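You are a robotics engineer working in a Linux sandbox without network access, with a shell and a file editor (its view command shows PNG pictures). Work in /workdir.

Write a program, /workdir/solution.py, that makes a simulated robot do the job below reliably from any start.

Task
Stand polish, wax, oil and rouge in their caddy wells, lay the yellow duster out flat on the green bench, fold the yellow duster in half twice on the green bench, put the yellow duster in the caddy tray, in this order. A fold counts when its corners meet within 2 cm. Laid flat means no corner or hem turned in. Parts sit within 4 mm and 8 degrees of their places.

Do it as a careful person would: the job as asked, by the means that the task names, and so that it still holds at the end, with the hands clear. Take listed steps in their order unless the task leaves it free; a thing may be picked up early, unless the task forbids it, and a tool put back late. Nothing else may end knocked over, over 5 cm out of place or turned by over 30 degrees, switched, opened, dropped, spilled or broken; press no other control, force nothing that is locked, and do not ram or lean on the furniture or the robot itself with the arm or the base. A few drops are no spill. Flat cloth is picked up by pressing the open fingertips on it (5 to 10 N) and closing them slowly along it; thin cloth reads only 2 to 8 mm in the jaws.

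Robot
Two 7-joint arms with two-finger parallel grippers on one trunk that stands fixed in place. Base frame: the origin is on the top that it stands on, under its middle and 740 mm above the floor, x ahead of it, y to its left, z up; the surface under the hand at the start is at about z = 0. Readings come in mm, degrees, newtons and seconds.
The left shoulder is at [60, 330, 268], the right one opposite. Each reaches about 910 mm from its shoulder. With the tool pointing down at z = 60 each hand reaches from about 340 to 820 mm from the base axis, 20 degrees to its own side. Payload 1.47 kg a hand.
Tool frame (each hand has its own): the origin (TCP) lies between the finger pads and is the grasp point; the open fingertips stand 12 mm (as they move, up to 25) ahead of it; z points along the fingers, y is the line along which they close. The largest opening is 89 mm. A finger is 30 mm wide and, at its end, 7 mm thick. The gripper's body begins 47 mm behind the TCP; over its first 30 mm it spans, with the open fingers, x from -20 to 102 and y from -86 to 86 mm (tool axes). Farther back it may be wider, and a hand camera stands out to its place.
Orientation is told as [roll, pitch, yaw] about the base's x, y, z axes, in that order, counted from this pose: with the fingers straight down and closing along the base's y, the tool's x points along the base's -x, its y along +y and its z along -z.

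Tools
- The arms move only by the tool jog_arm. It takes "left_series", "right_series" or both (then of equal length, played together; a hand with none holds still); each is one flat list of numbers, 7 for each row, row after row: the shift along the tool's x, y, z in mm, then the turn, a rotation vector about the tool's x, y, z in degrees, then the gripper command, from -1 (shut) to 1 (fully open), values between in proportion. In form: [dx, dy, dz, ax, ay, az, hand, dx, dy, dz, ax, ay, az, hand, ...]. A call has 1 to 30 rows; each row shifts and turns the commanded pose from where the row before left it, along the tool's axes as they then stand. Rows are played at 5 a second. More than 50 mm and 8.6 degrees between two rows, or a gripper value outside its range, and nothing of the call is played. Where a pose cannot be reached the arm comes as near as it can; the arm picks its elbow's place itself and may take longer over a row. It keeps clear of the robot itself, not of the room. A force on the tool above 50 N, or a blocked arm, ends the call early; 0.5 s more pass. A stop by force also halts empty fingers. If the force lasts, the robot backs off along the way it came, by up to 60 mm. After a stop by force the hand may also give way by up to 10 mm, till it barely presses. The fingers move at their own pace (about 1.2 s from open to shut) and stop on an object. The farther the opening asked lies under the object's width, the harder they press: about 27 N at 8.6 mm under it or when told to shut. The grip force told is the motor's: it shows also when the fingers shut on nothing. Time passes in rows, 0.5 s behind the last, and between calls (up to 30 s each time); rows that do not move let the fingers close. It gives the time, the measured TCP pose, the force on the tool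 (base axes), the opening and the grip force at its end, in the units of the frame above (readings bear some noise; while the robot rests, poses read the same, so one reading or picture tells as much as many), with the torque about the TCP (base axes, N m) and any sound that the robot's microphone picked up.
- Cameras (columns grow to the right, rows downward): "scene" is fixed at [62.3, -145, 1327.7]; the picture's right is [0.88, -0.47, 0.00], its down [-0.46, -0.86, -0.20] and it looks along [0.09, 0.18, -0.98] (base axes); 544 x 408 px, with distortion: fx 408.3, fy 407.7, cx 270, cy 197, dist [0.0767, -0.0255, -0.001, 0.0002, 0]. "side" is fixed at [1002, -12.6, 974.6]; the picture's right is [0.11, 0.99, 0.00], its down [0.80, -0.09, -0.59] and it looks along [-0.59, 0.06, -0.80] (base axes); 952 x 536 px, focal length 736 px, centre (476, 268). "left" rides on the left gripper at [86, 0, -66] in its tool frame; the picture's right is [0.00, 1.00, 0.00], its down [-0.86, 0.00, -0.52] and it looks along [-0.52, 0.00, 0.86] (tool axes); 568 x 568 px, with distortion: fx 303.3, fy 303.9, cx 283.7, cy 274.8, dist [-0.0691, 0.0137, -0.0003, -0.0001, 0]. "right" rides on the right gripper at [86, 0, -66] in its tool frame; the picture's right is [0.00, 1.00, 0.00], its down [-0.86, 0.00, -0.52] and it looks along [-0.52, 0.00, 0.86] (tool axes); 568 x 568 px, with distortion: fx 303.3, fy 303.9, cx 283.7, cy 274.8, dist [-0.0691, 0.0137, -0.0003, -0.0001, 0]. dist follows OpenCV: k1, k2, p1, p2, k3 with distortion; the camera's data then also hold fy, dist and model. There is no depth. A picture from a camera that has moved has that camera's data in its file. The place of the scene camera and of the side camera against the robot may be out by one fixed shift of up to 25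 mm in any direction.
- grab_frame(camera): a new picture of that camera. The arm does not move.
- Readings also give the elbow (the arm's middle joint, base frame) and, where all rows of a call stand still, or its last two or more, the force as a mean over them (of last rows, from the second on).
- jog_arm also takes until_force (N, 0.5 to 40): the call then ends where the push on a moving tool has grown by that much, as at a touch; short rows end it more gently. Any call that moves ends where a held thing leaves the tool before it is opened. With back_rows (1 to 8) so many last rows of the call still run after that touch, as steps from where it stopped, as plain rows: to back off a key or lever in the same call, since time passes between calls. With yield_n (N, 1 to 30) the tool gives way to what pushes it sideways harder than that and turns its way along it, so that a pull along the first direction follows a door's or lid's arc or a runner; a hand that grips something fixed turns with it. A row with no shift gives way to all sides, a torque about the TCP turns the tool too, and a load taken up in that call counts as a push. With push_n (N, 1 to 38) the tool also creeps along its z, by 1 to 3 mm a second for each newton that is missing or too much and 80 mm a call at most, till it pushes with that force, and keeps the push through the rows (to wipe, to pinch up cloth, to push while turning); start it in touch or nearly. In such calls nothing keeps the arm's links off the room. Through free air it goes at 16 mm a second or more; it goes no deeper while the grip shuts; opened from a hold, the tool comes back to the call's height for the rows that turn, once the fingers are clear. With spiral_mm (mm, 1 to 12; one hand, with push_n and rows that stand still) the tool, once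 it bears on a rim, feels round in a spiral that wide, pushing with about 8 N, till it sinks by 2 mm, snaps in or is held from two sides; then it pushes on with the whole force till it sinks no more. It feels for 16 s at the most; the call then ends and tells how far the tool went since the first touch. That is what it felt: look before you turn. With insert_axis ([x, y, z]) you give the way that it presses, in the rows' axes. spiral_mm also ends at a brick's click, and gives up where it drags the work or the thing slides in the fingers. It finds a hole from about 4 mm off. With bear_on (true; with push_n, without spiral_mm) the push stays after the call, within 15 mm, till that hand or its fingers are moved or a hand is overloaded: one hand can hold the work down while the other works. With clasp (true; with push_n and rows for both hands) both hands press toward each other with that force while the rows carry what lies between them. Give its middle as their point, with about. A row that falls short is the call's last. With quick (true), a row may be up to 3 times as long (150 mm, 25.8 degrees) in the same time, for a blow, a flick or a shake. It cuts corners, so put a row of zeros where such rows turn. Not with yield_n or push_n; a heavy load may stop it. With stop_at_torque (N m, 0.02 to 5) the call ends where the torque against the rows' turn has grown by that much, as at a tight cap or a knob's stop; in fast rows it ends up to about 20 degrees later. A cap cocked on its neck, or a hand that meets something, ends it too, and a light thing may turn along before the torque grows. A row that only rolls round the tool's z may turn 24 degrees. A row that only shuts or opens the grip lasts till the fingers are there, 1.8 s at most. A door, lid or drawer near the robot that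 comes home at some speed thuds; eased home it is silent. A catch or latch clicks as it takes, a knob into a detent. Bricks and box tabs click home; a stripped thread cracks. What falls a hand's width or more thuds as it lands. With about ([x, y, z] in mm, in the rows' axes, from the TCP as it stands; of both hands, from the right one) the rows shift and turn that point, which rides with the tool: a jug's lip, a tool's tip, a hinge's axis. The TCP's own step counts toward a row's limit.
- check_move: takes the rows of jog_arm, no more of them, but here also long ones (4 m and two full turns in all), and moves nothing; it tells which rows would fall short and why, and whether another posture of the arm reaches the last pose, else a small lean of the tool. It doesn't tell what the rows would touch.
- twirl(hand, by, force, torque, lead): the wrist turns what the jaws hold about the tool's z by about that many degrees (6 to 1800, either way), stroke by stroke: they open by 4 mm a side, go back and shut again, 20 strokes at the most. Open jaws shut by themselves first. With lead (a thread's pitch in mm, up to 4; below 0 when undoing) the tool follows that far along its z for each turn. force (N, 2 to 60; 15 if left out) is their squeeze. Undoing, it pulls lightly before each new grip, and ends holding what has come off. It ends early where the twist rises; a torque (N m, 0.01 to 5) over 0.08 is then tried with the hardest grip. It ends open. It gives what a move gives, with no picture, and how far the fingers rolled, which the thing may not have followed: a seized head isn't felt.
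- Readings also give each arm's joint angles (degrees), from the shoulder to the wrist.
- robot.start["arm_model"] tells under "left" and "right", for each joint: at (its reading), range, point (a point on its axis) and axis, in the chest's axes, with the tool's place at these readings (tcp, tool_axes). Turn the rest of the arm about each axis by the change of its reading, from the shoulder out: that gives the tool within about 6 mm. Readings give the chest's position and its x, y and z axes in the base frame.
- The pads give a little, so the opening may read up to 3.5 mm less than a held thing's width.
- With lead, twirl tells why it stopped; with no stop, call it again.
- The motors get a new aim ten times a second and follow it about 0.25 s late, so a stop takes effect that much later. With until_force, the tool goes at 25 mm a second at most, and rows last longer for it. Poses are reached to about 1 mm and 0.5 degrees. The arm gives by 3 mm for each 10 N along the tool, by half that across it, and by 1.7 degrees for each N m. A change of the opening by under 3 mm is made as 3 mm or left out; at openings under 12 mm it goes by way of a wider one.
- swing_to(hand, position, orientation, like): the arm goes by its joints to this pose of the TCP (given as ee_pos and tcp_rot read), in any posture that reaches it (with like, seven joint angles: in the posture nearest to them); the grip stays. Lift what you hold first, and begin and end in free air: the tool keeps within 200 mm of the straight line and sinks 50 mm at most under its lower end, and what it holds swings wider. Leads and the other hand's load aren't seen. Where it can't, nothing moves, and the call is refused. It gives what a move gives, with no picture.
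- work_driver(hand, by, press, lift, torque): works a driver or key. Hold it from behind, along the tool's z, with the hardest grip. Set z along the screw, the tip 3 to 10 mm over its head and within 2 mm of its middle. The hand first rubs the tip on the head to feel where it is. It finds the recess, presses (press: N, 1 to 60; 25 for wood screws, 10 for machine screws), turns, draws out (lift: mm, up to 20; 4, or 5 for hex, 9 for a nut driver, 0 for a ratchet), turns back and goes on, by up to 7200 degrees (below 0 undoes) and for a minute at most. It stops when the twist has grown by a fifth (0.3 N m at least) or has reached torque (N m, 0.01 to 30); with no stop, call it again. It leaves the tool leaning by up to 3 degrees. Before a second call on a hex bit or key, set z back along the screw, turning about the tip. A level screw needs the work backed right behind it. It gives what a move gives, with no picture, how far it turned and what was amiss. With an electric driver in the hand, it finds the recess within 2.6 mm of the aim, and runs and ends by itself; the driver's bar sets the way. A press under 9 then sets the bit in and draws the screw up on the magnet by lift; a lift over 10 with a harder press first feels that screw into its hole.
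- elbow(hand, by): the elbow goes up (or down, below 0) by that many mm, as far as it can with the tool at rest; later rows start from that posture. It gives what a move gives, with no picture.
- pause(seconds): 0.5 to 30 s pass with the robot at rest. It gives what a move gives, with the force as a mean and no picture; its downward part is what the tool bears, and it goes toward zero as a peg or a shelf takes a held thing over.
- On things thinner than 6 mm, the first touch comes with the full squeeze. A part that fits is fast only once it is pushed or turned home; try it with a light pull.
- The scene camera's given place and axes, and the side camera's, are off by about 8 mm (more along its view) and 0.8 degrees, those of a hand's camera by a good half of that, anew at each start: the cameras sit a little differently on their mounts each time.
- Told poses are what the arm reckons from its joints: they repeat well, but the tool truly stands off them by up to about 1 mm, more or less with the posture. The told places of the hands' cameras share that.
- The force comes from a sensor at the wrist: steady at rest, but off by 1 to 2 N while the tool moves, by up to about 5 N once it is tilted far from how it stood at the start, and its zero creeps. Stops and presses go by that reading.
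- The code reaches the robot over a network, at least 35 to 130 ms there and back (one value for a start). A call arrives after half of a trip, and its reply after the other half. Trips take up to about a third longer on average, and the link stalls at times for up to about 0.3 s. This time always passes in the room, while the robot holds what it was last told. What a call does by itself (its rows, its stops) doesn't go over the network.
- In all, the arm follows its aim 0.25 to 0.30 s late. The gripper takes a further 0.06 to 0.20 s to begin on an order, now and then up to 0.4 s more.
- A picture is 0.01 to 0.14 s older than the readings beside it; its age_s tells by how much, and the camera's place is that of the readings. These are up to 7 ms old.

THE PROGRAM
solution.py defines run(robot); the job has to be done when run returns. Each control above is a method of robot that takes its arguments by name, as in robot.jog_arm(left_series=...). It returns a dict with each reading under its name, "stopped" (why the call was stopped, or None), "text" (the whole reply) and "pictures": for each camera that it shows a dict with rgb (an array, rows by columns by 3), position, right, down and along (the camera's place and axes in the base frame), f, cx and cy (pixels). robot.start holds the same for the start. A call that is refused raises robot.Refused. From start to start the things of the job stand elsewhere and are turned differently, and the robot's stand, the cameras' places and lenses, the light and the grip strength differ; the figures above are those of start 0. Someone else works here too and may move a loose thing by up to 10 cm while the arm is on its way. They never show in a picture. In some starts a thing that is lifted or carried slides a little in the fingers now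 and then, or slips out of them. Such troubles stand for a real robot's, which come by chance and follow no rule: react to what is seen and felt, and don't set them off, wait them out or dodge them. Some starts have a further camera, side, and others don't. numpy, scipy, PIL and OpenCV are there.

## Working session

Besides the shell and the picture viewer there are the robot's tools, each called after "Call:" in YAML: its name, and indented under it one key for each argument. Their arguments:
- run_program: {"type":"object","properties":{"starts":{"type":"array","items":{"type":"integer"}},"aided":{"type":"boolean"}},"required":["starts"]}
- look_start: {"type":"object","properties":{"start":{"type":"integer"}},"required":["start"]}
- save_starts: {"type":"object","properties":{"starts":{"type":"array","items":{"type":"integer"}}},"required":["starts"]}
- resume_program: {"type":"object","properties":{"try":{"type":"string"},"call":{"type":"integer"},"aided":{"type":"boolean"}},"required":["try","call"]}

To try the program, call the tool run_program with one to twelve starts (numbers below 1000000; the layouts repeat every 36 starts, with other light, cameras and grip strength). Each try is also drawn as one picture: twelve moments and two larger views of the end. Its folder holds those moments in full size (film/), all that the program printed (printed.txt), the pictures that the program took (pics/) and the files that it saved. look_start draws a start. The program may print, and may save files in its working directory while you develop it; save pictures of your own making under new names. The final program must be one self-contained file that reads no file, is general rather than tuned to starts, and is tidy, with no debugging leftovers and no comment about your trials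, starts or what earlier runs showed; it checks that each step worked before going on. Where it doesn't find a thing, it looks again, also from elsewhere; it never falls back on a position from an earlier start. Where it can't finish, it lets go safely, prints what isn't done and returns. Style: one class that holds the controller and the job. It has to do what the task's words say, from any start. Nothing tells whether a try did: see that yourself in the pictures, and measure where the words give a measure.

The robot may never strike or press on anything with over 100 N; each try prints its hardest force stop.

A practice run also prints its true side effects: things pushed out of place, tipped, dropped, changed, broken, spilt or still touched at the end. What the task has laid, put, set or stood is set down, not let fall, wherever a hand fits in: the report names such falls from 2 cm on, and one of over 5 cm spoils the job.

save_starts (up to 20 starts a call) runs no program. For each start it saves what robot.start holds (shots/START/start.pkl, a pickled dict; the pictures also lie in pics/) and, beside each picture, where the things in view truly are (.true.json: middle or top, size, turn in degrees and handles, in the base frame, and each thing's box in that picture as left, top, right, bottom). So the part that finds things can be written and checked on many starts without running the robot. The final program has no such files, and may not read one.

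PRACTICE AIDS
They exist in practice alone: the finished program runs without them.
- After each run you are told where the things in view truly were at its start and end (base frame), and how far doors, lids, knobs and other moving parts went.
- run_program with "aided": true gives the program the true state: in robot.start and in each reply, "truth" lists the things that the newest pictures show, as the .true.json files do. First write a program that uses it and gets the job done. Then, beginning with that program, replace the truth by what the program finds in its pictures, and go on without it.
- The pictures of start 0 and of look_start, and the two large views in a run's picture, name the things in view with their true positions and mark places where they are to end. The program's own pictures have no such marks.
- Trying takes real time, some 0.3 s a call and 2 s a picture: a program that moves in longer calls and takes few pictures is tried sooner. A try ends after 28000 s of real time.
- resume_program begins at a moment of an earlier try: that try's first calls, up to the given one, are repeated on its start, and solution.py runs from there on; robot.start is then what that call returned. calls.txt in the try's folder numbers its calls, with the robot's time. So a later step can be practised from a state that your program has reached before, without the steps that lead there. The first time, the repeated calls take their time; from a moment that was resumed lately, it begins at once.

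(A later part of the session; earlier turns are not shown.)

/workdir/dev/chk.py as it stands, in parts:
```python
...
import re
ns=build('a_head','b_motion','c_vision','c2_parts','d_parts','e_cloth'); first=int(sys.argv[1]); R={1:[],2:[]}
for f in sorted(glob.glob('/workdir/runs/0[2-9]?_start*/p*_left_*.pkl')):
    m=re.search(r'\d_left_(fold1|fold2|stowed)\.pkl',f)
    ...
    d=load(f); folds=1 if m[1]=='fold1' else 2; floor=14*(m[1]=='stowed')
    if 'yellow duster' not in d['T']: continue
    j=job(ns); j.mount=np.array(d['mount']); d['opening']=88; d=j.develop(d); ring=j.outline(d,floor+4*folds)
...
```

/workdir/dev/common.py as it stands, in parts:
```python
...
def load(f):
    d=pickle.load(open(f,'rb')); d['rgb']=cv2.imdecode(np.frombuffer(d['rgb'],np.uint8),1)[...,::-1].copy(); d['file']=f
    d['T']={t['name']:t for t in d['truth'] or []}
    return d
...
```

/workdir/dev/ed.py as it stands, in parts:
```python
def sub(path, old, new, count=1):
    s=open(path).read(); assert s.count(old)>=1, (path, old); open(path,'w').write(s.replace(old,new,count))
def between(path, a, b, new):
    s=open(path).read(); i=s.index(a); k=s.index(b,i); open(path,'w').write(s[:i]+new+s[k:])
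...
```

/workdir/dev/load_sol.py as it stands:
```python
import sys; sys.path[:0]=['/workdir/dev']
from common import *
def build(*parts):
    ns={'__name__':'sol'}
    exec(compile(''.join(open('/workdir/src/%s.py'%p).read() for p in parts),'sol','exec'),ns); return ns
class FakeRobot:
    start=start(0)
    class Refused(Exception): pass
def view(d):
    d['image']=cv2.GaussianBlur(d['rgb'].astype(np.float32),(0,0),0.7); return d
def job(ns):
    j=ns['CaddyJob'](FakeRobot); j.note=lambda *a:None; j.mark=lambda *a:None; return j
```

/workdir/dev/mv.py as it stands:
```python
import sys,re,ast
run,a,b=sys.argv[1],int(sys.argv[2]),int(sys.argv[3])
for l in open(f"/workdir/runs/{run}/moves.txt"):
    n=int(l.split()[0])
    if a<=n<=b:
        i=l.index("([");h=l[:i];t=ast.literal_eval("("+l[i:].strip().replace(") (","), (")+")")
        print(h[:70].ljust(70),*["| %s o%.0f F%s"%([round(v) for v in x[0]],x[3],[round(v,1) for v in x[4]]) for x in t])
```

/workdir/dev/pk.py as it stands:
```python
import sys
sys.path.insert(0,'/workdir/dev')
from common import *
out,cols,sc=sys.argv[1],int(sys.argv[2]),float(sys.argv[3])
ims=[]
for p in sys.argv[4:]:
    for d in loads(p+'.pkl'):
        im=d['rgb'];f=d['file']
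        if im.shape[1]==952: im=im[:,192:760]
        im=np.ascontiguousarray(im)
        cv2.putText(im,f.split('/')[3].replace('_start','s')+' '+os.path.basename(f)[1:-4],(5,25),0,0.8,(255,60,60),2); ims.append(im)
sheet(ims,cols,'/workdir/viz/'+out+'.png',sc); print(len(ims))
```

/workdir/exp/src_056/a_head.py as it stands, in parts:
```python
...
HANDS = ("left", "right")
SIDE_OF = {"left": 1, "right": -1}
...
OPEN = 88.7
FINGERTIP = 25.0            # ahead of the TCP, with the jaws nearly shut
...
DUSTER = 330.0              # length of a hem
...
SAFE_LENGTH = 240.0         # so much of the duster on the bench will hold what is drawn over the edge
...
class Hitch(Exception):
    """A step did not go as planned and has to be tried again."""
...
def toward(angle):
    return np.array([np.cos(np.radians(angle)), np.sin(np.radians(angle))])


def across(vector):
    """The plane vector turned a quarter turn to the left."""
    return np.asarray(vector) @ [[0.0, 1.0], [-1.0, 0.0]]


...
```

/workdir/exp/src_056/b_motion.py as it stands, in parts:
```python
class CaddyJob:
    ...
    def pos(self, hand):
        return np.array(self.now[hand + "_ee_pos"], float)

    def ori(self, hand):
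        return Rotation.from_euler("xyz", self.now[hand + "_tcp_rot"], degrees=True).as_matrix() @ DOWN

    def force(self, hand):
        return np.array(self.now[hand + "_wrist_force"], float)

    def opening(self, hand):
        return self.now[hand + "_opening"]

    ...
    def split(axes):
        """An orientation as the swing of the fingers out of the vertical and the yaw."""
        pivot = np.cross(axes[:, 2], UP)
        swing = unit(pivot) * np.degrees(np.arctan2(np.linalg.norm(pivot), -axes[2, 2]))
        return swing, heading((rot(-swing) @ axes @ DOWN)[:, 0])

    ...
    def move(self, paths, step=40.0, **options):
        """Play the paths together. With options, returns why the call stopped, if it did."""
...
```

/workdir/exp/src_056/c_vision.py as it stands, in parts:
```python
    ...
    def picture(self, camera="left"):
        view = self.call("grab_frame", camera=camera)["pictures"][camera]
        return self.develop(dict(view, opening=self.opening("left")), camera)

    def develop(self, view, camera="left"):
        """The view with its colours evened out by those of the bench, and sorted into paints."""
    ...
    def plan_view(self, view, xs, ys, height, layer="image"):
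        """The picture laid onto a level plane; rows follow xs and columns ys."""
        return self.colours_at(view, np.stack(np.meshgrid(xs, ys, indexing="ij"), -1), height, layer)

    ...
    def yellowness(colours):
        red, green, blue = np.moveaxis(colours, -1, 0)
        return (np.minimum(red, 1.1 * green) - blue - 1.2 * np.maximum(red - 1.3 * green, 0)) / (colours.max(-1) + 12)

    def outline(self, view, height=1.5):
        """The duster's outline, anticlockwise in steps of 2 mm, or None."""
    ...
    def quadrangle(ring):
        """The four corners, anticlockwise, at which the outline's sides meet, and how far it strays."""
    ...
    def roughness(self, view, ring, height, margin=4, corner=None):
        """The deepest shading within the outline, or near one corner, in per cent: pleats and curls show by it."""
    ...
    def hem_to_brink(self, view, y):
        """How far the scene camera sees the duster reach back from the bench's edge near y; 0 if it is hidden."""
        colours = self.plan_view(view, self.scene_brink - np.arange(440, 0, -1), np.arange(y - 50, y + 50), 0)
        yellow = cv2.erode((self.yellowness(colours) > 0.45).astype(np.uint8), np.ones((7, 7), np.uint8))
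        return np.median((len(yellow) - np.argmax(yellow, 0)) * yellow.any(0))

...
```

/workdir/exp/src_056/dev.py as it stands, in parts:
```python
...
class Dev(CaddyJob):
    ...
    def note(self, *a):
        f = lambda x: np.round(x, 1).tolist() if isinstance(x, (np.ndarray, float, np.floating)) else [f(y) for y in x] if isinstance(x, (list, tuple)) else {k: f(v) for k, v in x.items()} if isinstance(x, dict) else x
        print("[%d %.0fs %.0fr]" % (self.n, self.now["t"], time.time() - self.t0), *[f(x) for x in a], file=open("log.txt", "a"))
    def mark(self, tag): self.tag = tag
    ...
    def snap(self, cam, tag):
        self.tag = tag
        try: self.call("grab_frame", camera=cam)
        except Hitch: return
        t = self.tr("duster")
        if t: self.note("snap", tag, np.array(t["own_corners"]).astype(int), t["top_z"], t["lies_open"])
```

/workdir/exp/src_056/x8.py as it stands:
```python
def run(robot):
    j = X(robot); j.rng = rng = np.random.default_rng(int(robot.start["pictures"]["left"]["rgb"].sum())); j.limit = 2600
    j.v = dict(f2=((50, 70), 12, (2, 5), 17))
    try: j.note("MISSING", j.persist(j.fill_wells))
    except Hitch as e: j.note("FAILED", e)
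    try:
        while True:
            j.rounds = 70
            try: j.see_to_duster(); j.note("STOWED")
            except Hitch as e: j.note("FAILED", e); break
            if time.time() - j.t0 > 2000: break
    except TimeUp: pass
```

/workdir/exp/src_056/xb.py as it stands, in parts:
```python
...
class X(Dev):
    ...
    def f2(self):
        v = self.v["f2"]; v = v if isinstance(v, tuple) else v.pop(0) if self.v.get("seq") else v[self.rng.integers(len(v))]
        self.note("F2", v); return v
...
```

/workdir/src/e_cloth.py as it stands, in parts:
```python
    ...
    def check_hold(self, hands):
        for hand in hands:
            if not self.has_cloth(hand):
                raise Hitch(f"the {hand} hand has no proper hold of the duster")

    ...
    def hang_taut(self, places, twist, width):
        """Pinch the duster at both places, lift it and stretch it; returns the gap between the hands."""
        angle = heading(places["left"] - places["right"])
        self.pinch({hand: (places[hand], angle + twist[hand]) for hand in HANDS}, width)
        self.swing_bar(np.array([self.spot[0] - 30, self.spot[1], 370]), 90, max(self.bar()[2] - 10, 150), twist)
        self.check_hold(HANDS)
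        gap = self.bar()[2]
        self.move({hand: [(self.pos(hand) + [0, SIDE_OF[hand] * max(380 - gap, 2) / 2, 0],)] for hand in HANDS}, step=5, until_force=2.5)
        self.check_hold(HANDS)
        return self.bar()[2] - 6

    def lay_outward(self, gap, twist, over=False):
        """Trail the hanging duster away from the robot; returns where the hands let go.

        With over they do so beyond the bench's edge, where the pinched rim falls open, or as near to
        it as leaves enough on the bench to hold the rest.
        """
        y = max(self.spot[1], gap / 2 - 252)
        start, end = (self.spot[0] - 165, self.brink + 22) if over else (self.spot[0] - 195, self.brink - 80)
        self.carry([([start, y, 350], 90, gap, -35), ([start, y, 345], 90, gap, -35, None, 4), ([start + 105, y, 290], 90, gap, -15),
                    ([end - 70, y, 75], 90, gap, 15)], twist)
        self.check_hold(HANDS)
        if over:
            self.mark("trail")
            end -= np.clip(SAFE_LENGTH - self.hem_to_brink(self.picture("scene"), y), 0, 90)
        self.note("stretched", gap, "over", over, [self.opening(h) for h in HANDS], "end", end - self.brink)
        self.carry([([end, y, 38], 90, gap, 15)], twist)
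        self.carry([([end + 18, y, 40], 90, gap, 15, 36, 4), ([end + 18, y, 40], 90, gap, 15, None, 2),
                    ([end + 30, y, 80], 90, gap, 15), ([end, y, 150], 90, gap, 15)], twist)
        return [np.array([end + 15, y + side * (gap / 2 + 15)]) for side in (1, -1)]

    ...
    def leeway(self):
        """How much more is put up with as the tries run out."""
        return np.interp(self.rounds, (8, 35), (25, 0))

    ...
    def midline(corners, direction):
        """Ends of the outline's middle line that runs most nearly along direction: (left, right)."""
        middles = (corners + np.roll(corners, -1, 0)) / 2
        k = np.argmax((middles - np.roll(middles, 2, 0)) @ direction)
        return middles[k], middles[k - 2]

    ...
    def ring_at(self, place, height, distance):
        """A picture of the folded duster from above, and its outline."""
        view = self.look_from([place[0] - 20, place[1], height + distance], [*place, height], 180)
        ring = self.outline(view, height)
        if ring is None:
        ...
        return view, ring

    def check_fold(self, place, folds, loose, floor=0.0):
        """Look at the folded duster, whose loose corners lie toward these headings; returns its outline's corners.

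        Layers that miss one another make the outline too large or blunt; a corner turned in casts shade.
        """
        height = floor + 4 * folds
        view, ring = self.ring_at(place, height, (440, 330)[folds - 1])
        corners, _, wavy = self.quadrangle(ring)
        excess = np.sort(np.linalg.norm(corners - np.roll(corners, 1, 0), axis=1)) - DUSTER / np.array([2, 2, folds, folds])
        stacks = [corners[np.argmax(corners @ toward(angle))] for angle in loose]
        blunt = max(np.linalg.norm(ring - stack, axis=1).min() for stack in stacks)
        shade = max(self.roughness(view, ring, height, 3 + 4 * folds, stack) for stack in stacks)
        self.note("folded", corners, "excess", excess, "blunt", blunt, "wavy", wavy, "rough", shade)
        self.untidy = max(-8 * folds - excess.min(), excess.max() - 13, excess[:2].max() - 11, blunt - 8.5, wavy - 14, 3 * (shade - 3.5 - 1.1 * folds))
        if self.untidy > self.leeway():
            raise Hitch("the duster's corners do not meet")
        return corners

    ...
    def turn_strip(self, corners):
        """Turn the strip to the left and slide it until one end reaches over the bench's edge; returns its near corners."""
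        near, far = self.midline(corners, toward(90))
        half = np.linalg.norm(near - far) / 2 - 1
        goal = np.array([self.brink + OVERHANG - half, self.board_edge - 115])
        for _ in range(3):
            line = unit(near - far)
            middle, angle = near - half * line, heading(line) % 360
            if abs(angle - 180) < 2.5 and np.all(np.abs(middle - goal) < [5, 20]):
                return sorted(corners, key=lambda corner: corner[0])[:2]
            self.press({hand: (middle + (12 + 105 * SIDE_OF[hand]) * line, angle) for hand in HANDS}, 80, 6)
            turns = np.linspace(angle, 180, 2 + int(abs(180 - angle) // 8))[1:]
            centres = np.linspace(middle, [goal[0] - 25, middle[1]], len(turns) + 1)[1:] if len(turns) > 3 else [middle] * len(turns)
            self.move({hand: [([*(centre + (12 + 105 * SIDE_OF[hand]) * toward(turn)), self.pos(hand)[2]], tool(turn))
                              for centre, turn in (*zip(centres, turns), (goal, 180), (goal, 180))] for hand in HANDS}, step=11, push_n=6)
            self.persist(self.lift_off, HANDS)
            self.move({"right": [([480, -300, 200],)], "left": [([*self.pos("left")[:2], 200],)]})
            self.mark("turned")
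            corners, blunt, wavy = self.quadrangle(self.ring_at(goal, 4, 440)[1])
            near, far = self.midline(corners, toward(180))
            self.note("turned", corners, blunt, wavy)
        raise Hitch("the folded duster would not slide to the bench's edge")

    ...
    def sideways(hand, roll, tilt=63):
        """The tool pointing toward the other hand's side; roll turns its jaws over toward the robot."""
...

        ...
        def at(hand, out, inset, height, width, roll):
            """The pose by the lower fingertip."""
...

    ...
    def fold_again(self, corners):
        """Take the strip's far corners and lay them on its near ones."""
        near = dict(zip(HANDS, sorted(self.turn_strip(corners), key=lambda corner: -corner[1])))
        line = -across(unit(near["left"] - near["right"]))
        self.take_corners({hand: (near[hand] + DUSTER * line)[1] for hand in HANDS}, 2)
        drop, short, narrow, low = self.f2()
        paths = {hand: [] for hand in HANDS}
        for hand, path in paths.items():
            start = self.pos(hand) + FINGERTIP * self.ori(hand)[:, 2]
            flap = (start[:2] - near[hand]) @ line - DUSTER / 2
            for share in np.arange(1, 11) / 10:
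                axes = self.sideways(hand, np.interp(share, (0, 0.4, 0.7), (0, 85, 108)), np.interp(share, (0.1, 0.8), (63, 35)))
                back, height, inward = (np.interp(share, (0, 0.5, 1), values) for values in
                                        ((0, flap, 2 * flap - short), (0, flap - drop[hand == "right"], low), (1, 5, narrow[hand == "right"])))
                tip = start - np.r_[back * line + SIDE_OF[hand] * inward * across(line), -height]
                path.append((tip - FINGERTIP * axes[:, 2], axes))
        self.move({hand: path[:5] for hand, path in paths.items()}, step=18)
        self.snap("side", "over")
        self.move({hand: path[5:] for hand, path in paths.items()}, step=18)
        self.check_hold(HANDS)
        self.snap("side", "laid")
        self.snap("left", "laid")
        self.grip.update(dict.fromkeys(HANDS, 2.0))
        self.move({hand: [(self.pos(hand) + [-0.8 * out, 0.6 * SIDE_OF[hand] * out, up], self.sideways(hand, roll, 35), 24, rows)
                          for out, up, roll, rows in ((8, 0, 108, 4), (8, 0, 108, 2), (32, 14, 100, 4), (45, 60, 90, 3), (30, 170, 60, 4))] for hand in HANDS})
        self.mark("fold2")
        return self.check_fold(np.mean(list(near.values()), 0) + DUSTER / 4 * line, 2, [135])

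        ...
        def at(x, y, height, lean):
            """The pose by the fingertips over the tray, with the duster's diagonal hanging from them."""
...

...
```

```bash
cd /workdir && cat > dev/chk2.py <<'E'
import sys; sys.path[:0]=['/workdir/dev']
from load_sol import *
import re
ns=build('a_head','b_motion','c_vision','c2_parts','d_parts','e_cloth'); first=int(sys.argv[1]); R={}
for f in sorted(glob.glob('/workdir/runs/0[2-9]?_start*/p*_left_*.pkl')):
    m=re.search(r'\d_left_(fold1|turned|fold2|stowed)\.pkl',f)
    if not m or int(f.split('/')[3][:3])<first: continue
    d=load(f); folds=1 if m[1] in('fold1','turned') else 2; floor=14*(m[1]=='stowed'); h=floor+4*folds
    if 'yellow duster' not in d['T']: continue
    j=job(ns); j.mount=np.array(d['mount']); d['opening']=88; d=j.develop(d); ring=j.outline(d,h)
    if ring is None: continue
    T=d['T']['yellow duster']; c=np.array(T['own_corners']); D=np.sort(np.linalg.norm(c-c[:,None],axis=2),None)
    err=D[7] if folds==1 else D[-1]
    if m[1]=='turned':
        o=np.argsort(c[:,0]); err=np.linalg.norm(np.subtract(*c[o[:2]])); ring=ring.copy(); ring[:,0]=np.minimum(ring[:,0],585)
    if err>45: continue
    R.setdefault(m[1],[]).append((err,T['top_z']-floor,f.split('/')[3]+f.split('/')[4][:4],[round(float(j.roughness(d,ring,h,mg)),1) for mg in (7,11,16)]))
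for k in R:
    print(k,len(R[k]))
    for r in sorted(R[k],key=lambda r:r[3][1]): print('  err %.0f top %.0f'%r[:2],*r[2:])
E
python3 dev/chk2.py 41
```

```text
fold1 51
  err 9 top 14 041_start36p169 [3.1, 2.3, 2.3]
  err 2 top 11 041_start36p276 [2.4, 2.3, 2.3]
  err 4 top 7 056_start83p209 [2.4, 2.3, 2.3]
  err 6 top 9 056_start73p265 [2.4, 2.4, 2.6]
  err 3 top 6 056_start83p297 [2.6, 2.4, 2.3]
  err 9 top 11 056_start91p243 [2.4, 2.4, 2.6]
  err 18 top 16 056_start76p347 [3.5, 2.5, 2.3]
  err 4 top 7 056_start82p239 [2.6, 2.5, 2.8]
  err 6 top 8 041_start38p179 [2.7, 2.6, 2.6]
  err 5 top 8 041_start47p213 [2.8, 2.6, 2.5]
  err 3 top 9 041_start49p186 [3.2, 2.6, 2.6]
  err 4 top 11 054_start72p269 [2.6, 2.7, 2.5]
  err 5 top 8 054_start74p189 [2.8, 2.7, 2.6]
  err 4 top 7 056_start87p369 [2.5, 2.7, 2.8]
  err 5 top 11 056_start88p254 [2.8, 2.7, 2.8]
  err 2 top 9 056_start89p267 [2.9, 2.8, 2.9]
  err 3 top 8 054_start86p223 [3.4, 3.0, 2.7]
  err 4 top 8 056_start87p245 [3.3, 3.0, 2.9]
  err 8 top 9 041_start45p390 [3.2, 3.1, 2.9]
  err 8 top 10 056_start76p290 [3.5, 3.1, 2.6]
  err 10 top 10 056_start89p334 [3.3, 3.1, 3.3]
  err 7 top 10 041_start37p411 [3.6, 3.3, 3.1]
  err 3 top 9 041_start43p334 [3.3, 3.3, 3.2]
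  err 3 top 7 041_start50p477 [3.3, 3.5, 2.9]
  err 19 top 16 041_start37p424 [4.6, 3.8, 3.6]
  err 8 top 10 041_start45p298 [3.3, 3.8, 3.4]
  err 17 top 19 041_start46p337 [4.1, 3.8, 2.8]
  err 10 top 15 041_start37p241 [5.2, 3.9, 3.1]
  err 6 top 12 056_start84p335 [4.3, 3.9, 3.2]
  err 20 top 16 041_start37p437 [4.6, 4.1, 4.3]
  err 18 top 17 041_start47p239 [4.7, 4.3, 4.2]
  err 32 top 12 054_start77p358 [7.3, 4.3, 2.6]
  err 10 top 27 054_start75p312 [5.2, 5.1, 4.4]
  err 15 top 16 041_start47p252 [5.1, 5.2, 4.9]
  err 12 top 14 041_start49p212 [5.3, 5.2, 5.1]
  err 8 top 10 041_start45p311 [5.2, 5.3, 5.5]
  err 17 top 23 056_start90p240 [5.8, 5.7, 5.7]
  err 11 top 18 041_start49p199 [6.3, 6.0, 5.8]
  err 9 top 16 041_start36p182 [6.9, 7.0, 6.8]
  err 23 top 30 041_start51p198 [16.1, 8.1, 6.7]
  err 31 top 20 041_start51p371 [10.9, 10.3, 9.4]
  err 16 top 18 041_start47p226 [10.7, 10.6, 10.2]
  err 20 top 17 041_start43p347 [10.4, 10.7, 9.7]
  err 33 top 18 041_start51p358 [11.1, 11.1, 11.1]
  err 24 top 19 041_start37p450 [11.2, 11.2, 11.2]
  err 31 top 20 041_start51p384 [12.3, 12.1, 11.0]
  err 28 top 19 041_start51p397 [14.9, 14.4, 12.7]
  err 21 top 19 041_start46p350 [17.9, 17.9, 17.9]
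  err 7 top 22 041_start45p324 [21.6, 21.0, 20.7]
  err 31 top 17 041_start46p427 [24.2, 21.5, 10.3]
  err 31 top 19 041_start46p440 [25.5, 25.1, 24.3]
fold2 23
  err 23 top 19 041_start37p259 [7.1, 3.1, 3.2]
  err 9 top 17 053_start13p027 [3.2, 3.3, 3.2]
  err 12 top 19 055_start13p027 [6.5, 3.4, 3.4]
  err 13 top 18 051_start13p026 [12.2, 3.6, 3.5]
  err 12 top 18 052_start13p026 [3.8, 3.7, 3.1]
  err 9 top 19 041_start45p408 [3.8, 3.8, 3.4]
  err 14 top 18 042_start13p022 [4.0, 3.9, 3.7]
  err 9 top 19 056_start83p324 [5.2, 4.0, 3.2]
  err 9 top 17 054_start86p250 [3.8, 4.5, 4.2]
  err 24 top 21 056_start82p274 [4.8, 4.9, 4.8]
  err 38 top 29 054_start77p384 [16.5, 6.5, 4.0]
  err 33 top 20 041_start36p294 [8.8, 6.8, 3.2]
  err 27 top 26 056_start84p360 [11.0, 11.0, 11.0]
  err 41 top 26 044_start13p017 [10.4, 11.6, 4.4]
  err 34 top 27 046_start13p056 [12.0, 12.2, 13.5]
  err 36 top 20 054_start74p216 [12.1, 12.3, 14.1]
  err 18 top 18 056_start91p268 [17.4, 12.4, 4.0]
  err 26 top 27 056_start76p373 [13.1, 12.5, 12.0]
  err 25 top 27 041_start38p197 [11.4, 13.3, 3.9]
  err 28 top 34 056_start88p289 [15.8, 14.3, 14.0]
  err 13 top 28 050_start13p026 [14.6, 14.6, 14.4]
  err 26 top 33 056_start90p266 [17.0, 15.0, 14.8]
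  err 21 top 29 049_start13p026 [17.9, 17.9, 17.6]
stowed 12
  err 14 top 18 053_start13p058 [9.6, 3.9, 4.2]
  err 24 top 24 041_start38p222 [4.7, 4.3, 4.0]
  err 25 top 17 041_start37p284 [7.1, 5.7, 4.9]
  err 13 top 21 055_start13p058 [8.0, 6.2, 4.1]
  err 29 top 30 054_start86p282 [7.8, 6.3, 7.2]
  err 10 top 13 041_start45p433 [6.6, 6.4, 6.5]
  err 34 top 21 041_start36p319 [7.2, 7.7, 9.9]
  err 12 top 18 056_start83p354 [7.9, 8.5, 3.4]
  err 29 top 27 046_start13p089 [9.0, 8.9, 4.8]
  err 20 top 21 056_start91p297 [8.6, 9.2, 4.3]
  err 37 top 24 054_start74p247 [14.2, 13.4, 13.8]
  err 17 top 41 049_start13p059 [26.6, 20.7, 12.5]
turned 29
  err 3 top 7 048_start13p011 [2.6, 2.4, 2.1]
  err 4 top 7 049_start13p011 [2.5, 2.4, 2.2]
  err 3 top 7 053_start13p012 [2.7, 2.4, 2.2]
  err 3 top 8 047_start13p011 [2.7, 2.5, 2.2]
  err 3 top 8 051_start13p011 [2.7, 2.5, 2.2]
  err 4 top 6 056_start83p219 [2.8, 2.5, 2.5]
  err 4 top 8 050_start13p011 [2.6, 2.6, 2.2]
  err 4 top 8 052_start13p011 [2.7, 2.6, 2.3]
  err 3 top 8 055_start13p011 [2.7, 2.6, 2.3]
  err 2 top 7 056_start73p277 [2.6, 2.6, 2.5]
  err 2 top 6 056_start83p310 [2.6, 2.6, 2.5]
  err 4 top 8 056_start87p382 [2.7, 2.7, 2.4]
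  err 3 top 8 056_start87p257 [3.0, 2.8, 2.6]
  err 4 top 9 054_start72p280 [2.9, 2.9, 3.0]
  err 4 top 8 054_start74p200 [3.2, 2.9, 2.8]
  err 2 top 7 056_start89p278 [3.8, 2.9, 2.8]
  err 9 top 11 056_start91p254 [3.4, 2.9, 3.0]
  err 7 top 9 056_start76p302 [4.6, 3.1, 2.6]
  err 2 top 6 054_start86p234 [3.3, 3.3, 3.0]
  err 6 top 8 056_start84p346 [4.4, 3.3, 3.1]
  err 19 top 16 056_start76p360 [5.1, 3.6, 3.0]
  err 20 top 17 056_start89p359 [7.8, 6.6, 6.6]
  err 20 top 16 056_start82p260 [6.8, 6.8, 6.8]
  err 19 top 13 056_start88p266 [10.9, 7.1, 7.0]
  err 19 top 15 056_start88p275 [12.1, 7.1, 6.2]
  err 32 top 12 054_start77p368 [10.6, 8.4, 2.4]
  err 20 top 23 056_start82p251 [13.4, 12.6, 10.9]
  err 17 top 17 056_start90p252 [13.7, 13.1, 11.4]
  err 24 top 23 056_start89p348 [16.2, 16.0, 15.9]
```

```bash
cd /workdir && cat dev/ed.py && sed -n 149,160p src/c_vision.py && cp -r src exp/src_056b && cat > /tmp/e1.py <<'E'
import sys; sys.path[:0]=['/workdir/dev']
from ed import *
between(E,'''        scoop = (34, -14, -56''','''        self.note("pinched", [(hand, self.pos(hand), self.force(hand), self.opening(hand)) for hand in edges])''','''        for out in (20, 25):
            scoop = (34, -14, -56, OPEN, -20), (out, 40, -56, OPEN, -20), (out, 40, -28, 70, -20), (out + 1, 36, 0, 40, 0)
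            if not self.move({hand: [(*at(hand, *stage), 1) for stage in scoop] for hand in edges}, step=10, until_force=12):
                break
            self.note("SCOOP", out, self.now["stopped"])
            self.move({hand: [(self.pos(hand) + [20, 20 * SIDE_OF[hand], -10],), at(hand, 40, -30, -40, OPEN, -20)] for hand in edges}, step=10, yield_n=10)
        else:
            raise Hitch("a hand met something at the bench's edge")
        self.snap("left", "under")
        self.move({hand: [(*at(hand, out + 1, 36, 0, 0, 0), 5), (None, None, None, 3)] for hand in edges})
''')
E
grep -n "def between" -A8 dev/ed.py
```

```text
def sub(path, old, new, count=1):
    s=open(path).read(); assert s.count(old)>=1, (path, old); open(path,'w').write(s.replace(old,new,count))
def between(path, a, b, new):
    s=open(path).read(); i=s.index(a); k=s.index(b,i); open(path,'w').write(s[:i]+new+s[k:])
E='/workdir/src/e_cloth.py'; V='/workdir/src/c_vision.py'; H='/workdir/src/a_head.py'; B='/workdir/src/b_motion.py'; D='/workdir/src/d_parts.py'
    def hem_to_brink(self, view, y):
        """How far the scene camera sees the duster reach back from the bench's edge near y; 0 if it is hidden."""
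        colours = self.plan_view(view, self.scene_brink - np.arange(440, 0, -1), np.arange(y - 50, y + 50), 0)
        yellow = cv2.erode((self.yellowness(colours) > 0.45).astype(np.uint8), np.ones((7, 7), np.uint8))
        return np.median((len(yellow) - np.argmax(yellow, 0)) * yellow.any(0))

    # ---------------------------------------------------------------- seeing the caddy

    @staticmethod
    def caddy_edges():
        """Points on the edges of the caddy's top face, and the normals that point onto that face."""
        points, normals = [], []
3:def between(path, a, b, new):
4-    s=open(path).read(); i=s.index(a); k=s.index(b,i); open(path,'w').write(s[:i]+new+s[k:])
5-E='/workdir/src/e_cloth.py'; V='/workdir/src/c_vision.py'; H='/workdir/src/a_head.py'; B='/workdir/src/b_motion.py'; D='/workdir/src/d_parts.py'
```

```bash
cd /workdir && cat >> /tmp/e1.py <<'E'
between(V,'    def hem_to_brink','    # ---------------------------------------------------------------- seeing the caddy','''    def near_hem(self, view, first, last, y):
        """The least x between first and last at which the duster shows near y; last if it is hidden."""
        xs = np.arange(first, last)
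        yellow = self.yellowness(self.plan_view(view, xs, np.arange(y - 50, y + 50), 2)) > 0.45
        yellow = cv2.morphologyEx(yellow.astype(np.uint8), cv2.MORPH_OPEN, np.ones((7, 7), np.uint8))
        return np.median(np.where(yellow.any(0), xs[np.argmax(yellow, 0)], last))

''')
sub(E,'''            end -= np.clip(SAFE_LENGTH - self.hem_to_brink(self.picture("scene"), y), 0, 90)
''','''            hem = self.near_hem(self.picture("scene"), self.scene_brink - 440, self.scene_brink, y)
            end -= np.clip(SAFE_LENGTH - (self.scene_brink - hem), 0, 90)
''')
between(E,'''        drop, short, narrow, low = self.f2()''','''        self.check_hold(HANDS)
        self.snap("side", "laid")''','''        starts = {hand: self.pos(hand) + FINGERTIP * self.ori(hand)[:, 2] for hand in HANDS}
        short, arch = self.f2()

        def at(hand, share, farther=0.0):
            """The pose at a share of the arch that the corner describes."""
            span = 2 * (starts[hand][:2] - near[hand]) @ line - DUSTER - short
            axes = self.sideways(hand, np.interp(share, (0, 0.4, 0.7), (0, 85, 108)), np.interp(share, (0.1, 0.8), (63, 35)))
            height = np.interp(share, (0, 0.05, 0.2, 0.5, 0.8, 1), arch[hand == "right"])
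            inward = np.interp(share, (0, 0.5), (1, 4))
            tip = starts[hand] - np.r_[(share * span + farther) * line + SIDE_OF[hand] * inward * across(line), -height]
            return tip - FINGERTIP * axes[:, 2], axes

        self.move({hand: [at(hand, share) for share in (0.05, 0.1, 0.2, 0.3, 0.4, 0.5)] for hand in HANDS}, step=18)
        self.snap("side", "over")
        self.move({hand: [at(hand, share) for share in (0.6, 0.7, 0.8)] for hand in HANDS}, step=18)
        x, y = np.mean(list(near.values()), 0)
        self.mark("nearly")
        slid = np.clip(x - self.near_hem(self.picture(), x - 60, x + 20, y), 0, 35)
        self.note("slid", slid)
        self.move({hand: [at(hand, share, slid) for share in (0.85, 0.93, 1)] for hand in HANDS}, step=18)
''')
between(E,'''            corners, blunt, wavy = self.quadrangle(self.ring_at(goal, 4, 440)[1])''','''        raise Hitch("the folded duster would not slide''','''            view, ring = self.ring_at(goal, 4, 440)
            corners = self.quadrangle(ring)[0]
            rough = self.roughness(view, np.minimum(ring, [self.brink - 10, np.inf]), 4, 7)
            self.note("turned", corners, "rough", rough)
            if 3 * (rough - 5.6) > self.leeway():
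                raise Hitch("the duster's layers have slid on each other")
            near, far = self.midline(corners, toward(180))
''')
sub(E,'''        self.note("folded", corners, "excess", excess, "blunt", blunt, "wavy", wavy, "rough", shade)
        self.untidy = max(-8 * folds - excess.min(), excess.max() - 13, excess[:2].max() - 11, blunt - 8.5, wavy - 14, 3 * (shade - 3.5 - 1.1 * folds))
''','''        ridge = self.roughness(view, ring, height, 6 + 5 * folds)
        self.note("folded", corners, "excess", excess, "blunt", blunt, "wavy", wavy, "rough", shade, "ridge", ridge)
        self.untidy = max(-8 * folds - excess.min(), excess.max() - 13, excess[:2].max() - 11, blunt - 8.5, wavy - 14,
                          3 * (shade - 3.5 - 1.1 * folds), 3 * (ridge - 2.5 - 2.5 * folds))
''')
sub(E,'''a corner turned in casts shade.''','''a ridge or a corner turned in casts shade.''')
for f in ('x8','xr'): sub('/workdir/src/%s.py'%f,'f2=((50, 70), 12, (2, 5), 17)','f2=(19, ((0, 35, 80, 115, 75, 17), (0, 30, 68, 98, 65, 17)))')
E
python3 /tmp/e1.py && cat > dev/hem.py <<'E'
import sys; sys.path[:0]=['/workdir/dev']
from load_sol import *
ns=build('a_head','b_motion','c_vision','c2_parts','d_parts','e_cloth')
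for f in sorted(glob.glob('/workdir/runs/05?_start*/p*_left_laid.pkl')+glob.glob('/workdir/runs/05?_start*/p*_left_nearly.pkl')):
    d=load(f)
    if 'yellow duster' not in d['T']: continue
    c=np.array(d['T']['yellow duster']['own_corners']); n=c[np.argsort(c[:,2])[:2]]
    if n[:,0].mean()>400: continue
    j=job(ns); j.mount=np.array(d['mount']); d['opening']=3
    g=sorted(glob.glob(os.path.dirname(f)+'/p*_left_turned.pkl'))[0]; e=load(g); e['opening']=88; j.develop(e); d=j.develop(d)
    x,y=n[:,:2].mean(0); print(f[14:],n[:,0],j.near_hem(d,x-50,x+30,y-82))
E
python3 dev/hem.py; cat exp/queue.txt; cat build.sh
```

```text
050_start13/p021_left_laid.pkl [305. 307.] 304.0
051_start13/p021_left_laid.pkl [302. 304.] 300.0
052_start13/p021_left_laid.pkl [304. 306.] 303.0
053_start13/p022_left_laid.pkl [303. 305.] 302.0
054_start72/p290_left_laid.pkl [303. 306.] 303.5
054_start74/p210_left_laid.pkl [287. 290.] 293.5
054_start77/p378_left_laid.pkl [296. 321.] 302.5
054_start86/p244_left_laid.pkl [297. 296.] 300.5
055_start13/p021_left_laid.pkl [276. 279.] 276.5
056_start76/p370_left_laid.pkl [262. 269.] 258.5
056_start82/p270_left_laid.pkl [280. 273.] 275.5
056_start83/p321_left_laid.pkl [281. 280.] 280.5
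056_start84/p356_left_laid.pkl [285. 290.] 284.5
056_start88/p285_left_laid.pkl [255. 267.] 257.0
056_start90/p262_left_laid.pkl [270. 273.] 268.5
056_start91/p264_left_laid.pkl [275. 282.] 276.5
#!/bin/bash
cd /workdir; out=""; for p in "$@"; do out="$out src/$p.py"; done; cat $out > solution.py; python3 -c "import ast;ast.parse(open('/workdir/solution.py').read())"
```

```bash
cd /workdir && ./build.sh a_head b_motion c_vision c2_parts d_parts e_cloth dev xb xs xr && echo 'stop=1' > exp/queue.txt
```

```text
(no output)
```

Call:
resume_program:
  try: "025_start13"
  call: 184
  aided: true

```text
start 13: the program ran to its end; ended at 485 s after 26 calls; force stops 0; side effects: none; picture: runs/057_start13/film.png
truly, at the start (base frame, mm): small oil bottle middle [512.0, 170.0, 53.0], turned 90.0 degrees; brass polish bottle middle [366.0, 156.0, 57.0], turned -159.0 degrees; wax tin middle [533.0, 103.0, 30.0], turned -108.0 degrees; red rouge bar middle [438.0, 134.0, 44.0], turned -45.0 degrees; yellow duster middle [378.0, -71.0, 21.0], its own corners [[414.0, -21.0, 2.0], [493.0, -63.0, 1.0], [342.0, -51.0, 44.0], [289.0, -4.0, 1.0]], 22% lying open; green bench top [200.0, 195.0, 0.0], turned -90.0 degrees; caddy tray top [429.0, 351.0, 14.0], turned 90.0 degrees; oak polishing caddy middle [400.0, 351.0, 25.0], turned 90.0 degrees; polishing board middle [400.0, 295.0, 5.0], turned 90.0 degrees
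truly, at the end (base frame, mm): small oil bottle middle [291.0, 381.0, 58.0], turned -166.0 degrees; brass polish bottle middle [290.0, 266.0, 62.0], turned -9.0 degrees; wax tin middle [292.0, 328.0, 39.0], turned 55.0 degrees; red rouge bar middle [292.0, 436.0, 49.0], turned 90.0 degrees; yellow duster middle [350.0, 8.0, 5.0], its own corners [[266.0, 85.0, 1.0], [288.0, 86.0, 3.0], [285.0, 87.0, 1.0], [265.0, 83.0, 6.0]], 26% lying open; green bench top [200.0, 195.0, 0.0], turned -90.0 degrees; caddy tray top [429.0, 351.0, 14.0], turned 90.0 degrees; polishing board middle [400.0, 295.0, 5.0], turned 90.0 degrees; oak polishing caddy middle [400.0, 351.0, 25.0], turned 90.0 degrees
```

```bash
cd /workdir; cut -c1-220 runs/057_start13/log.txt; cat runs/057_start13/printed.txt | tail
```

```text
[0 430s 0r] VARIANT {'f2': [19, [[0, 35, 80, 115, 75, 17], [0, 30, 68, 98, 65, 17]]], 'stop': 1}
[10 452s 65r] TRUE turned [[624, 89, -11], [293, 86, 3], [291, 87, 1], [621, 88, -12]] 6.0 51.0 max 333.2
[10 452s 65r] turned [[291.0, -79.8], [618.4, -78.5], [614.2, 88.3], [291.0, 86.4]] rough 2.5
[13 464s 86r] snap under [[625, 86, 21], [293, 86, 3], [291, 87, 1], [623, 85, 19]] 21.0 0.5
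[14 467s 96r] pinched [['left', [622.8, 69.1, 15.5], [-0.8, -2.4, 5.9], 2.9], ['right', [623.4, -61.7, 14.2], [-1.0, 2.6, 5.2], 3.2]]
[15 467s 98r] snap clamped [[626, 85, 25], [293, 86, 3], [291, 87, 1], [624, 84, 23]] 25.0 0.5
[15 467s 98r] F2 [19, [[0, 35, 80, 115, 75, 17], [0, 30, 68, 98, 65, 17]]]
[17 471s 123r] snap over [[473, 77, 141], [293, 86, 3], [291, 87, 1], [473, 74, 141]] 141.0 0.3
[19 473s 136r] TRUE nearly [[383, 70, 115], [293, 86, 3], [291, 87, 1], [382, 66, 115]] 115.0 26.0 max 147.5
[19 473s 136r] slid 0.0
[21 475s 153r] snap laid [[323, 70, 57], [288, 86, 3], [286, 87, 1], [322, 67, 57]] 57.0 0.2
[22 475s 155r] snap laid [[323, 70, 57], [288, 86, 3], [286, 87, 1], [322, 67, 57]] 57.0 0.2
[26 485s 187r] TRUE fold2 [[266, 85, 1], [288, 86, 3], [285, 87, 1], [265, 83, 6]] 22.0 26.0 max 23.4
[26 485s 188r] folded [[269.7, -79.8], [429.3, -78.4], [433.4, 91.9], [269.5, 91.4]] excess [-5.4, -1.1, 5.3, 6.2] blunt 7.2 wavy 6.8 rough 5.0 ridge 5.599999904632568
```

```bash
cd /workdir && python3 dev/pk.py n2 4 0.7 '057_start13/p017*' '057_start13/p019*' '057_start13/p021*' '057_start13/p022*' '057_start13/p026*' '055_start13/p020*' '055_start13/p021*' '055_start13/p027*'; python3 dev/mv.py 057_start13 14 26
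```

```text
8
14 466.9 jog_arm None                                                  | [623, 69, 16] o3 F[-0.8, -2.4, 5.9] | [623, -62, 14] o3 F[-1.0, 2.6, 5.2]
16 471.0 jog_arm None                                                  | [469, 62, 131] o3 F[0.2, -3.2, -0.8] | [470, -54, 115] o3 F[-0.6, 3.2, 1.4]
18 473.1 jog_arm None                                                  | [378, 57, 101] o3 F[0.0, -5.0, -0.8] | [379, -50, 89] o3 F[-0.3, 4.9, 1.3]
20 475.2 jog_arm None                                                  | [319, 57, 43] o3 F[0.6, -4.5, 2.0] | [318, -50, 41] o3 F[0.8, 4.3, 2.6]
23 480.5 jog_arm None                                                  | [295, 76, 210] o24 F[0.2, 0.1, -0.2] | [294, -67, 210] o24 F[-0.6, 0.2, 0.6]
24 483.6 jog_arm None                                                  | [309, -8, 251] o89 F[0.0, 0.4, 0.1] | [369, -432, 261] o89 F[-0.3, -0.5, -0.3]
25 484.6 elbow None                                                    | [309, -8, 251] o89 F[0.0, 0.4, 0.1] | [369, -431, 259] o89 F[-0.4, 0.0, -0.1]
```

View /workdir/viz/n2.png

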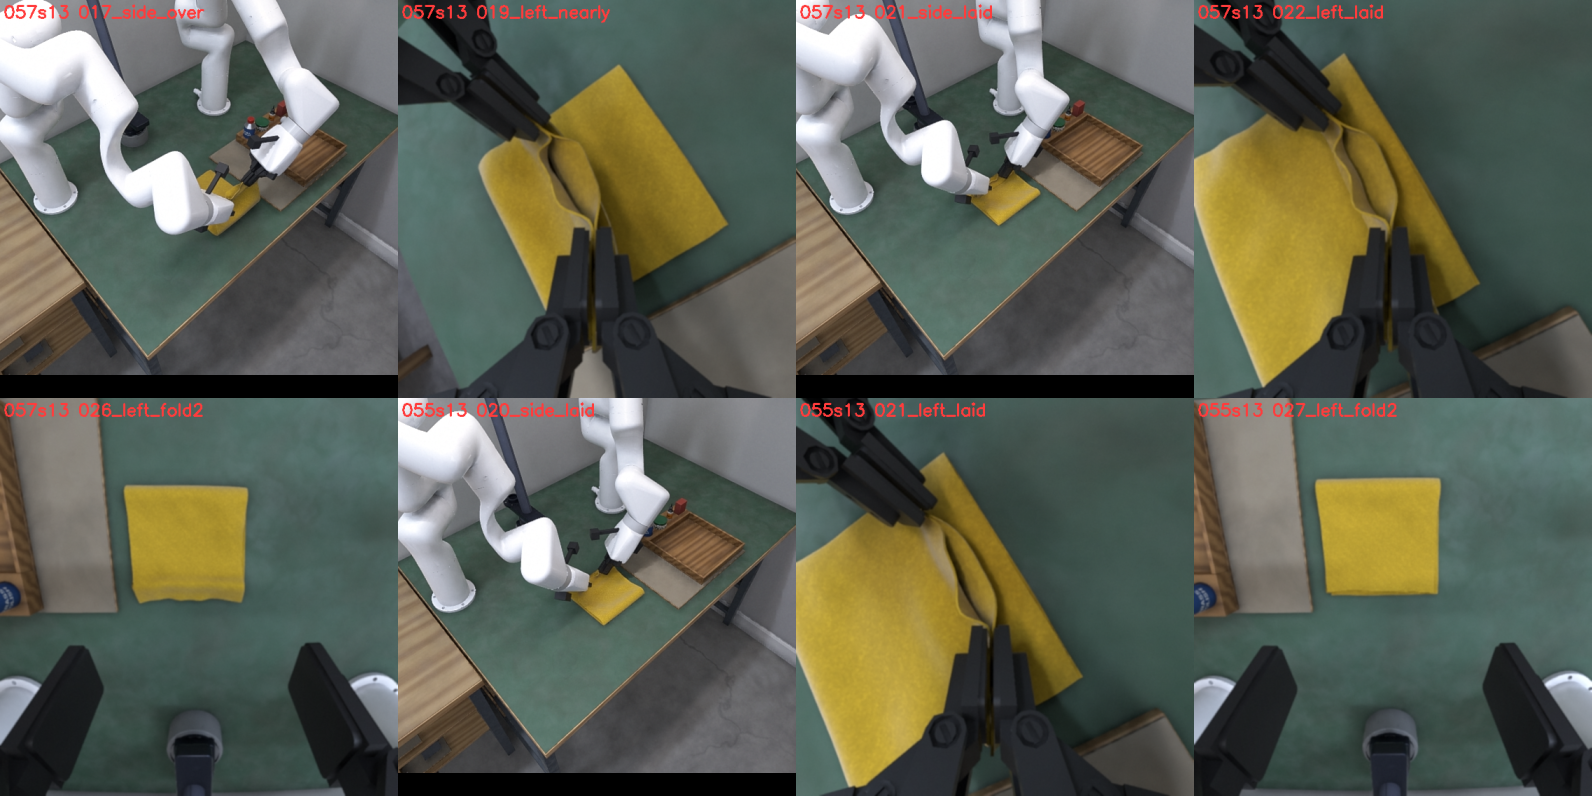

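```bash
cd /workdir && cat > /tmp/e2.py <<'E'
import sys; sys.path[:0]=['/workdir/dev']
from ed import *
between(E,'''        self.move({hand: [(self.pos(hand) + [-0.8 * out''','''        self.mark("fold2")''','''        for stages in release:
            self.move({hand: [(self.pos(hand) + [-back, SIDE_OF[hand] * out, up], self.sideways(hand, roll, 35), width, rows)
                              for back, out, up, roll, width, rows in stages] for hand in HANDS})
            self.snap("left", "open")
''')
sub(E,'short, arch = self.f2()','short, arch, release = self.f2()')
for f in ('x8','xr'): sub('/workdir/src/%s.py'%f,'f2=(19, ((0, 35, 80, 115, 75, 17), (0, 30, 68, 98, 65, 17)))','''f2=(19, ((0, 35, 80, 115, 72, 20), (0, 30, 68, 98, 62, 20)), (((6, 3, 0, 108, 24, 4), (6, 3, 0, 108, 24, 2)), ((20, 5, 6, 100, 64, 4), (20, 5, 6, 100, 64, 2)), ((0, 17, 54, 90, 64, 3), (0, 10, 164, 60, 64, 4))))''')
E
python3 /tmp/e2.py; ./build.sh a_head b_motion c_vision c2_parts d_parts e_cloth dev xb xs xr && echo 'stop=1' > exp/queue.txt
```

```text
(no output)
```

Call:
resume_program:
  try: "025_start13"
  call: 184
  aided: true

```text
start 13: the program ran to its end; ended at 486 s after 31 calls; force stops 0; side effects: none; picture: runs/058_start13/film.png
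truly, at the start (base frame, mm): small oil bottle middle [512.0, 170.0, 53.0], turned 90.0 degrees; brass polish bottle middle [366.0, 156.0, 57.0], turned -159.0 degrees; wax tin middle [533.0, 103.0, 30.0], turned -108.0 degrees; red rouge bar middle [438.0, 134.0, 44.0], turned -45.0 degrees; yellow duster middle [378.0, -71.0, 21.0], its own corners [[414.0, -21.0, 2.0], [493.0, -63.0, 1.0], [342.0, -51.0, 44.0], [289.0, -4.0, 1.0]], 22% lying open; green bench top [200.0, 195.0, 0.0], turned -90.0 degrees; caddy tray top [429.0, 351.0, 14.0], turned 90.0 degrees; oak polishing caddy middle [400.0, 351.0, 25.0], turned 90.0 degrees; polishing board middle [400.0, 295.0, 5.0], turned 90.0 degrees
truly, at the end (base frame, mm): small oil bottle middle [291.0, 381.0, 58.0], turned -166.0 degrees; brass polish bottle middle [290.0, 266.0, 62.0], turned -9.0 degrees; wax tin middle [292.0, 328.0, 39.0], turned 55.0 degrees; red rouge bar middle [292.0, 436.0, 49.0], turned 90.0 degrees; yellow duster middle [350.0, 8.0, 4.0], its own corners [[256.0, 88.0, 2.0], [289.0, 86.0, 3.0], [287.0, 88.0, 1.0], [261.0, 87.0, 4.0]], 29% lying open; green bench top [200.0, 195.0, 0.0], turned -90.0 degrees; caddy tray top [429.0, 351.0, 14.0], turned 90.0 degrees; polishing board middle [400.0, 295.0, 5.0], turned 90.0 degrees; oak polishing caddy middle [400.0, 351.0, 25.0], turned 90.0 degrees
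```

```bash
cd /workdir; cut -c1-220 runs/058_start13/log.txt; python3 dev/mv.py 058_start13 14 30; python3 dev/pk.py n2 3 0.8 '058_start13/p*left_laid*' '058_start13/p*open*' '058_start13/p*fold2*'
```

```text
[0 430s 0r] VARIANT {'f2': [19, [[0, 35, 80, 115, 72, 20], [0, 30, 68, 98, 62, 20]], [[[6, 3, 0, 108, 24, 4], [6, 3, 0, 108, 24, 2]], [[20, 5, 6, 100, 64, 4], [20, 5, 6, 100, 64, 2]], [[0, 17, 54, 90, 64, 3], [0, 10, 164
[10 452s 96r] TRUE turned [[624, 87, -11], [294, 86, 3], [292, 87, 1], [621, 87, -13]] 7.0 51.0 max 332.2
[10 452s 96r] turned [[291.5, -79.7], [618.9, -79.9], [614.1, 86.6], [291.8, 87.3]] rough 2.700000047683716
[13 464s 124r] snap under [[626, 84, 21], [294, 86, 3], [292, 87, 1], [624, 84, 18]] 21.0 0.5
[14 466s 137r] pinched [['left', [623.0, 69.9, 14.6], [0.1, -3.2, 5.4], 3.2], ['right', [623.3, -63.3, 14.3], [-0.7, 3.2, 4.0], 2.9]]
[15 466s 140r] snap clamped [[626, 85, 23], [294, 86, 3], [292, 87, 1], [625, 84, 21]] 23.0 0.5
[15 466s 140r] F2 [19, [[0, 35, 80, 115, 72, 20], [0, 30, 68, 98, 62, 20]], [[[6, 3, 0, 108, 24, 4], [6, 3, 0, 108, 24, 2]], [[20, 5, 6, 100, 64, 4], [20, 5, 6, 100, 64, 2]], [[0, 17, 54, 90, 64, 3], [0, 10, 164, 60, 64,
[17 470s 169r] snap over [[473, 77, 141], [294, 86, 3], [291, 87, 1], [473, 74, 142]] 142.0 0.3
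[19 472s 186r] TRUE nearly [[383, 69, 110], [294, 86, 3], [291, 87, 1], [383, 66, 110]] 110.0 26.0 max 144.2
[19 472s 186r] slid 1.0
[21 475s 203r] snap laid [[322, 70, 58], [290, 87, 3], [287, 88, 1], [322, 67, 58]] 58.0 0.2
[22 475s 206r] snap laid [[322, 70, 58], [290, 87, 3], [287, 88, 1], [322, 67, 58]] 58.0 0.2
[24 477s 219r] snap open [[306, 75, 52], [289, 86, 3], [287, 88, 1], [304, 70, 53]] 53.0 0.2
[26 479s 230r] snap open [[267, 80, 29], [289, 86, 3], [287, 88, 1], [266, 78, 30]] 30.0 0.3
[28 481s 240r] snap open [[256, 88, 2], [289, 86, 3], [287, 88, 1], [261, 87, 4]] 18.0 0.3
[31 486s 248r] TRUE fold2 [[256, 88, 2], [289, 86, 3], [287, 88, 1], [261, 87, 4]] 18.0 29.0 max 33.1
[31 486s 248r] folded [[257.3, -75.6], [429.2, -79.3], [434.7, 90.7], [259.7, 87.5]] excess [-1.9, 5.2, 6.9, 10.1] blunt 2.5 wavy 2.7 rough 3.299999952316284 ridge 3.9000000953674316
14 466.1 jog_arm None                                                  | [623, 70, 15] o3 F[0.1, -3.2, 5.4] | [623, -63, 14] o3 F[-0.7, 3.2, 4.0]
16 470.3 jog_arm None                                                  | [469, 63, 131] o3 F[0.5, -3.7, -0.9] | [470, -55, 116] o3 F[-0.5, 3.6, 1.4]
18 472.5 jog_arm None                                                  | [380, 58, 97] o3 F[0.2, -4.9, -0.9] | [380, -51, 87] o3 F[-0.1, 4.9, 1.4]
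20 474.6 jog_arm None                                                  | [319, 58, 45] o3 F[0.3, -5.6, 0.4] | [318, -52, 44] o3 F[0.1, 5.4, 1.2]
23 476.8 jog_arm None                                                  | [313, 62, 44] o24 F[0.3, 0.0, 0.2] | [311, -57, 43] o24 F[-0.4, 0.1, 0.8]
25 478.9 jog_arm None                                                  | [292, 68, 50] o64 F[0.4, 0.1, -0.1] | [291, -62, 49] o64 F[-0.5, 0.0, 0.7]
27 481.3 jog_arm None                                                  | [293, 78, 214] o64 F[0.3, 0.2, -0.1] | [292, -73, 212] o64 F[-0.2, 0.3, 1.0]
29 484.8 jog_arm None                                                  | [309, -9, 252] o89 F[0.0, 0.4, 0.0] | [373, -429, 260] o89 F[-0.1, -0.2, -0.4]
30 485.8 elbow None                                                    | [309, -8, 252] o89 F[0.0, 0.3, -0.1] | [373, -429, 260] o89 F[-0.3, -0.1, -0.1]
5
```

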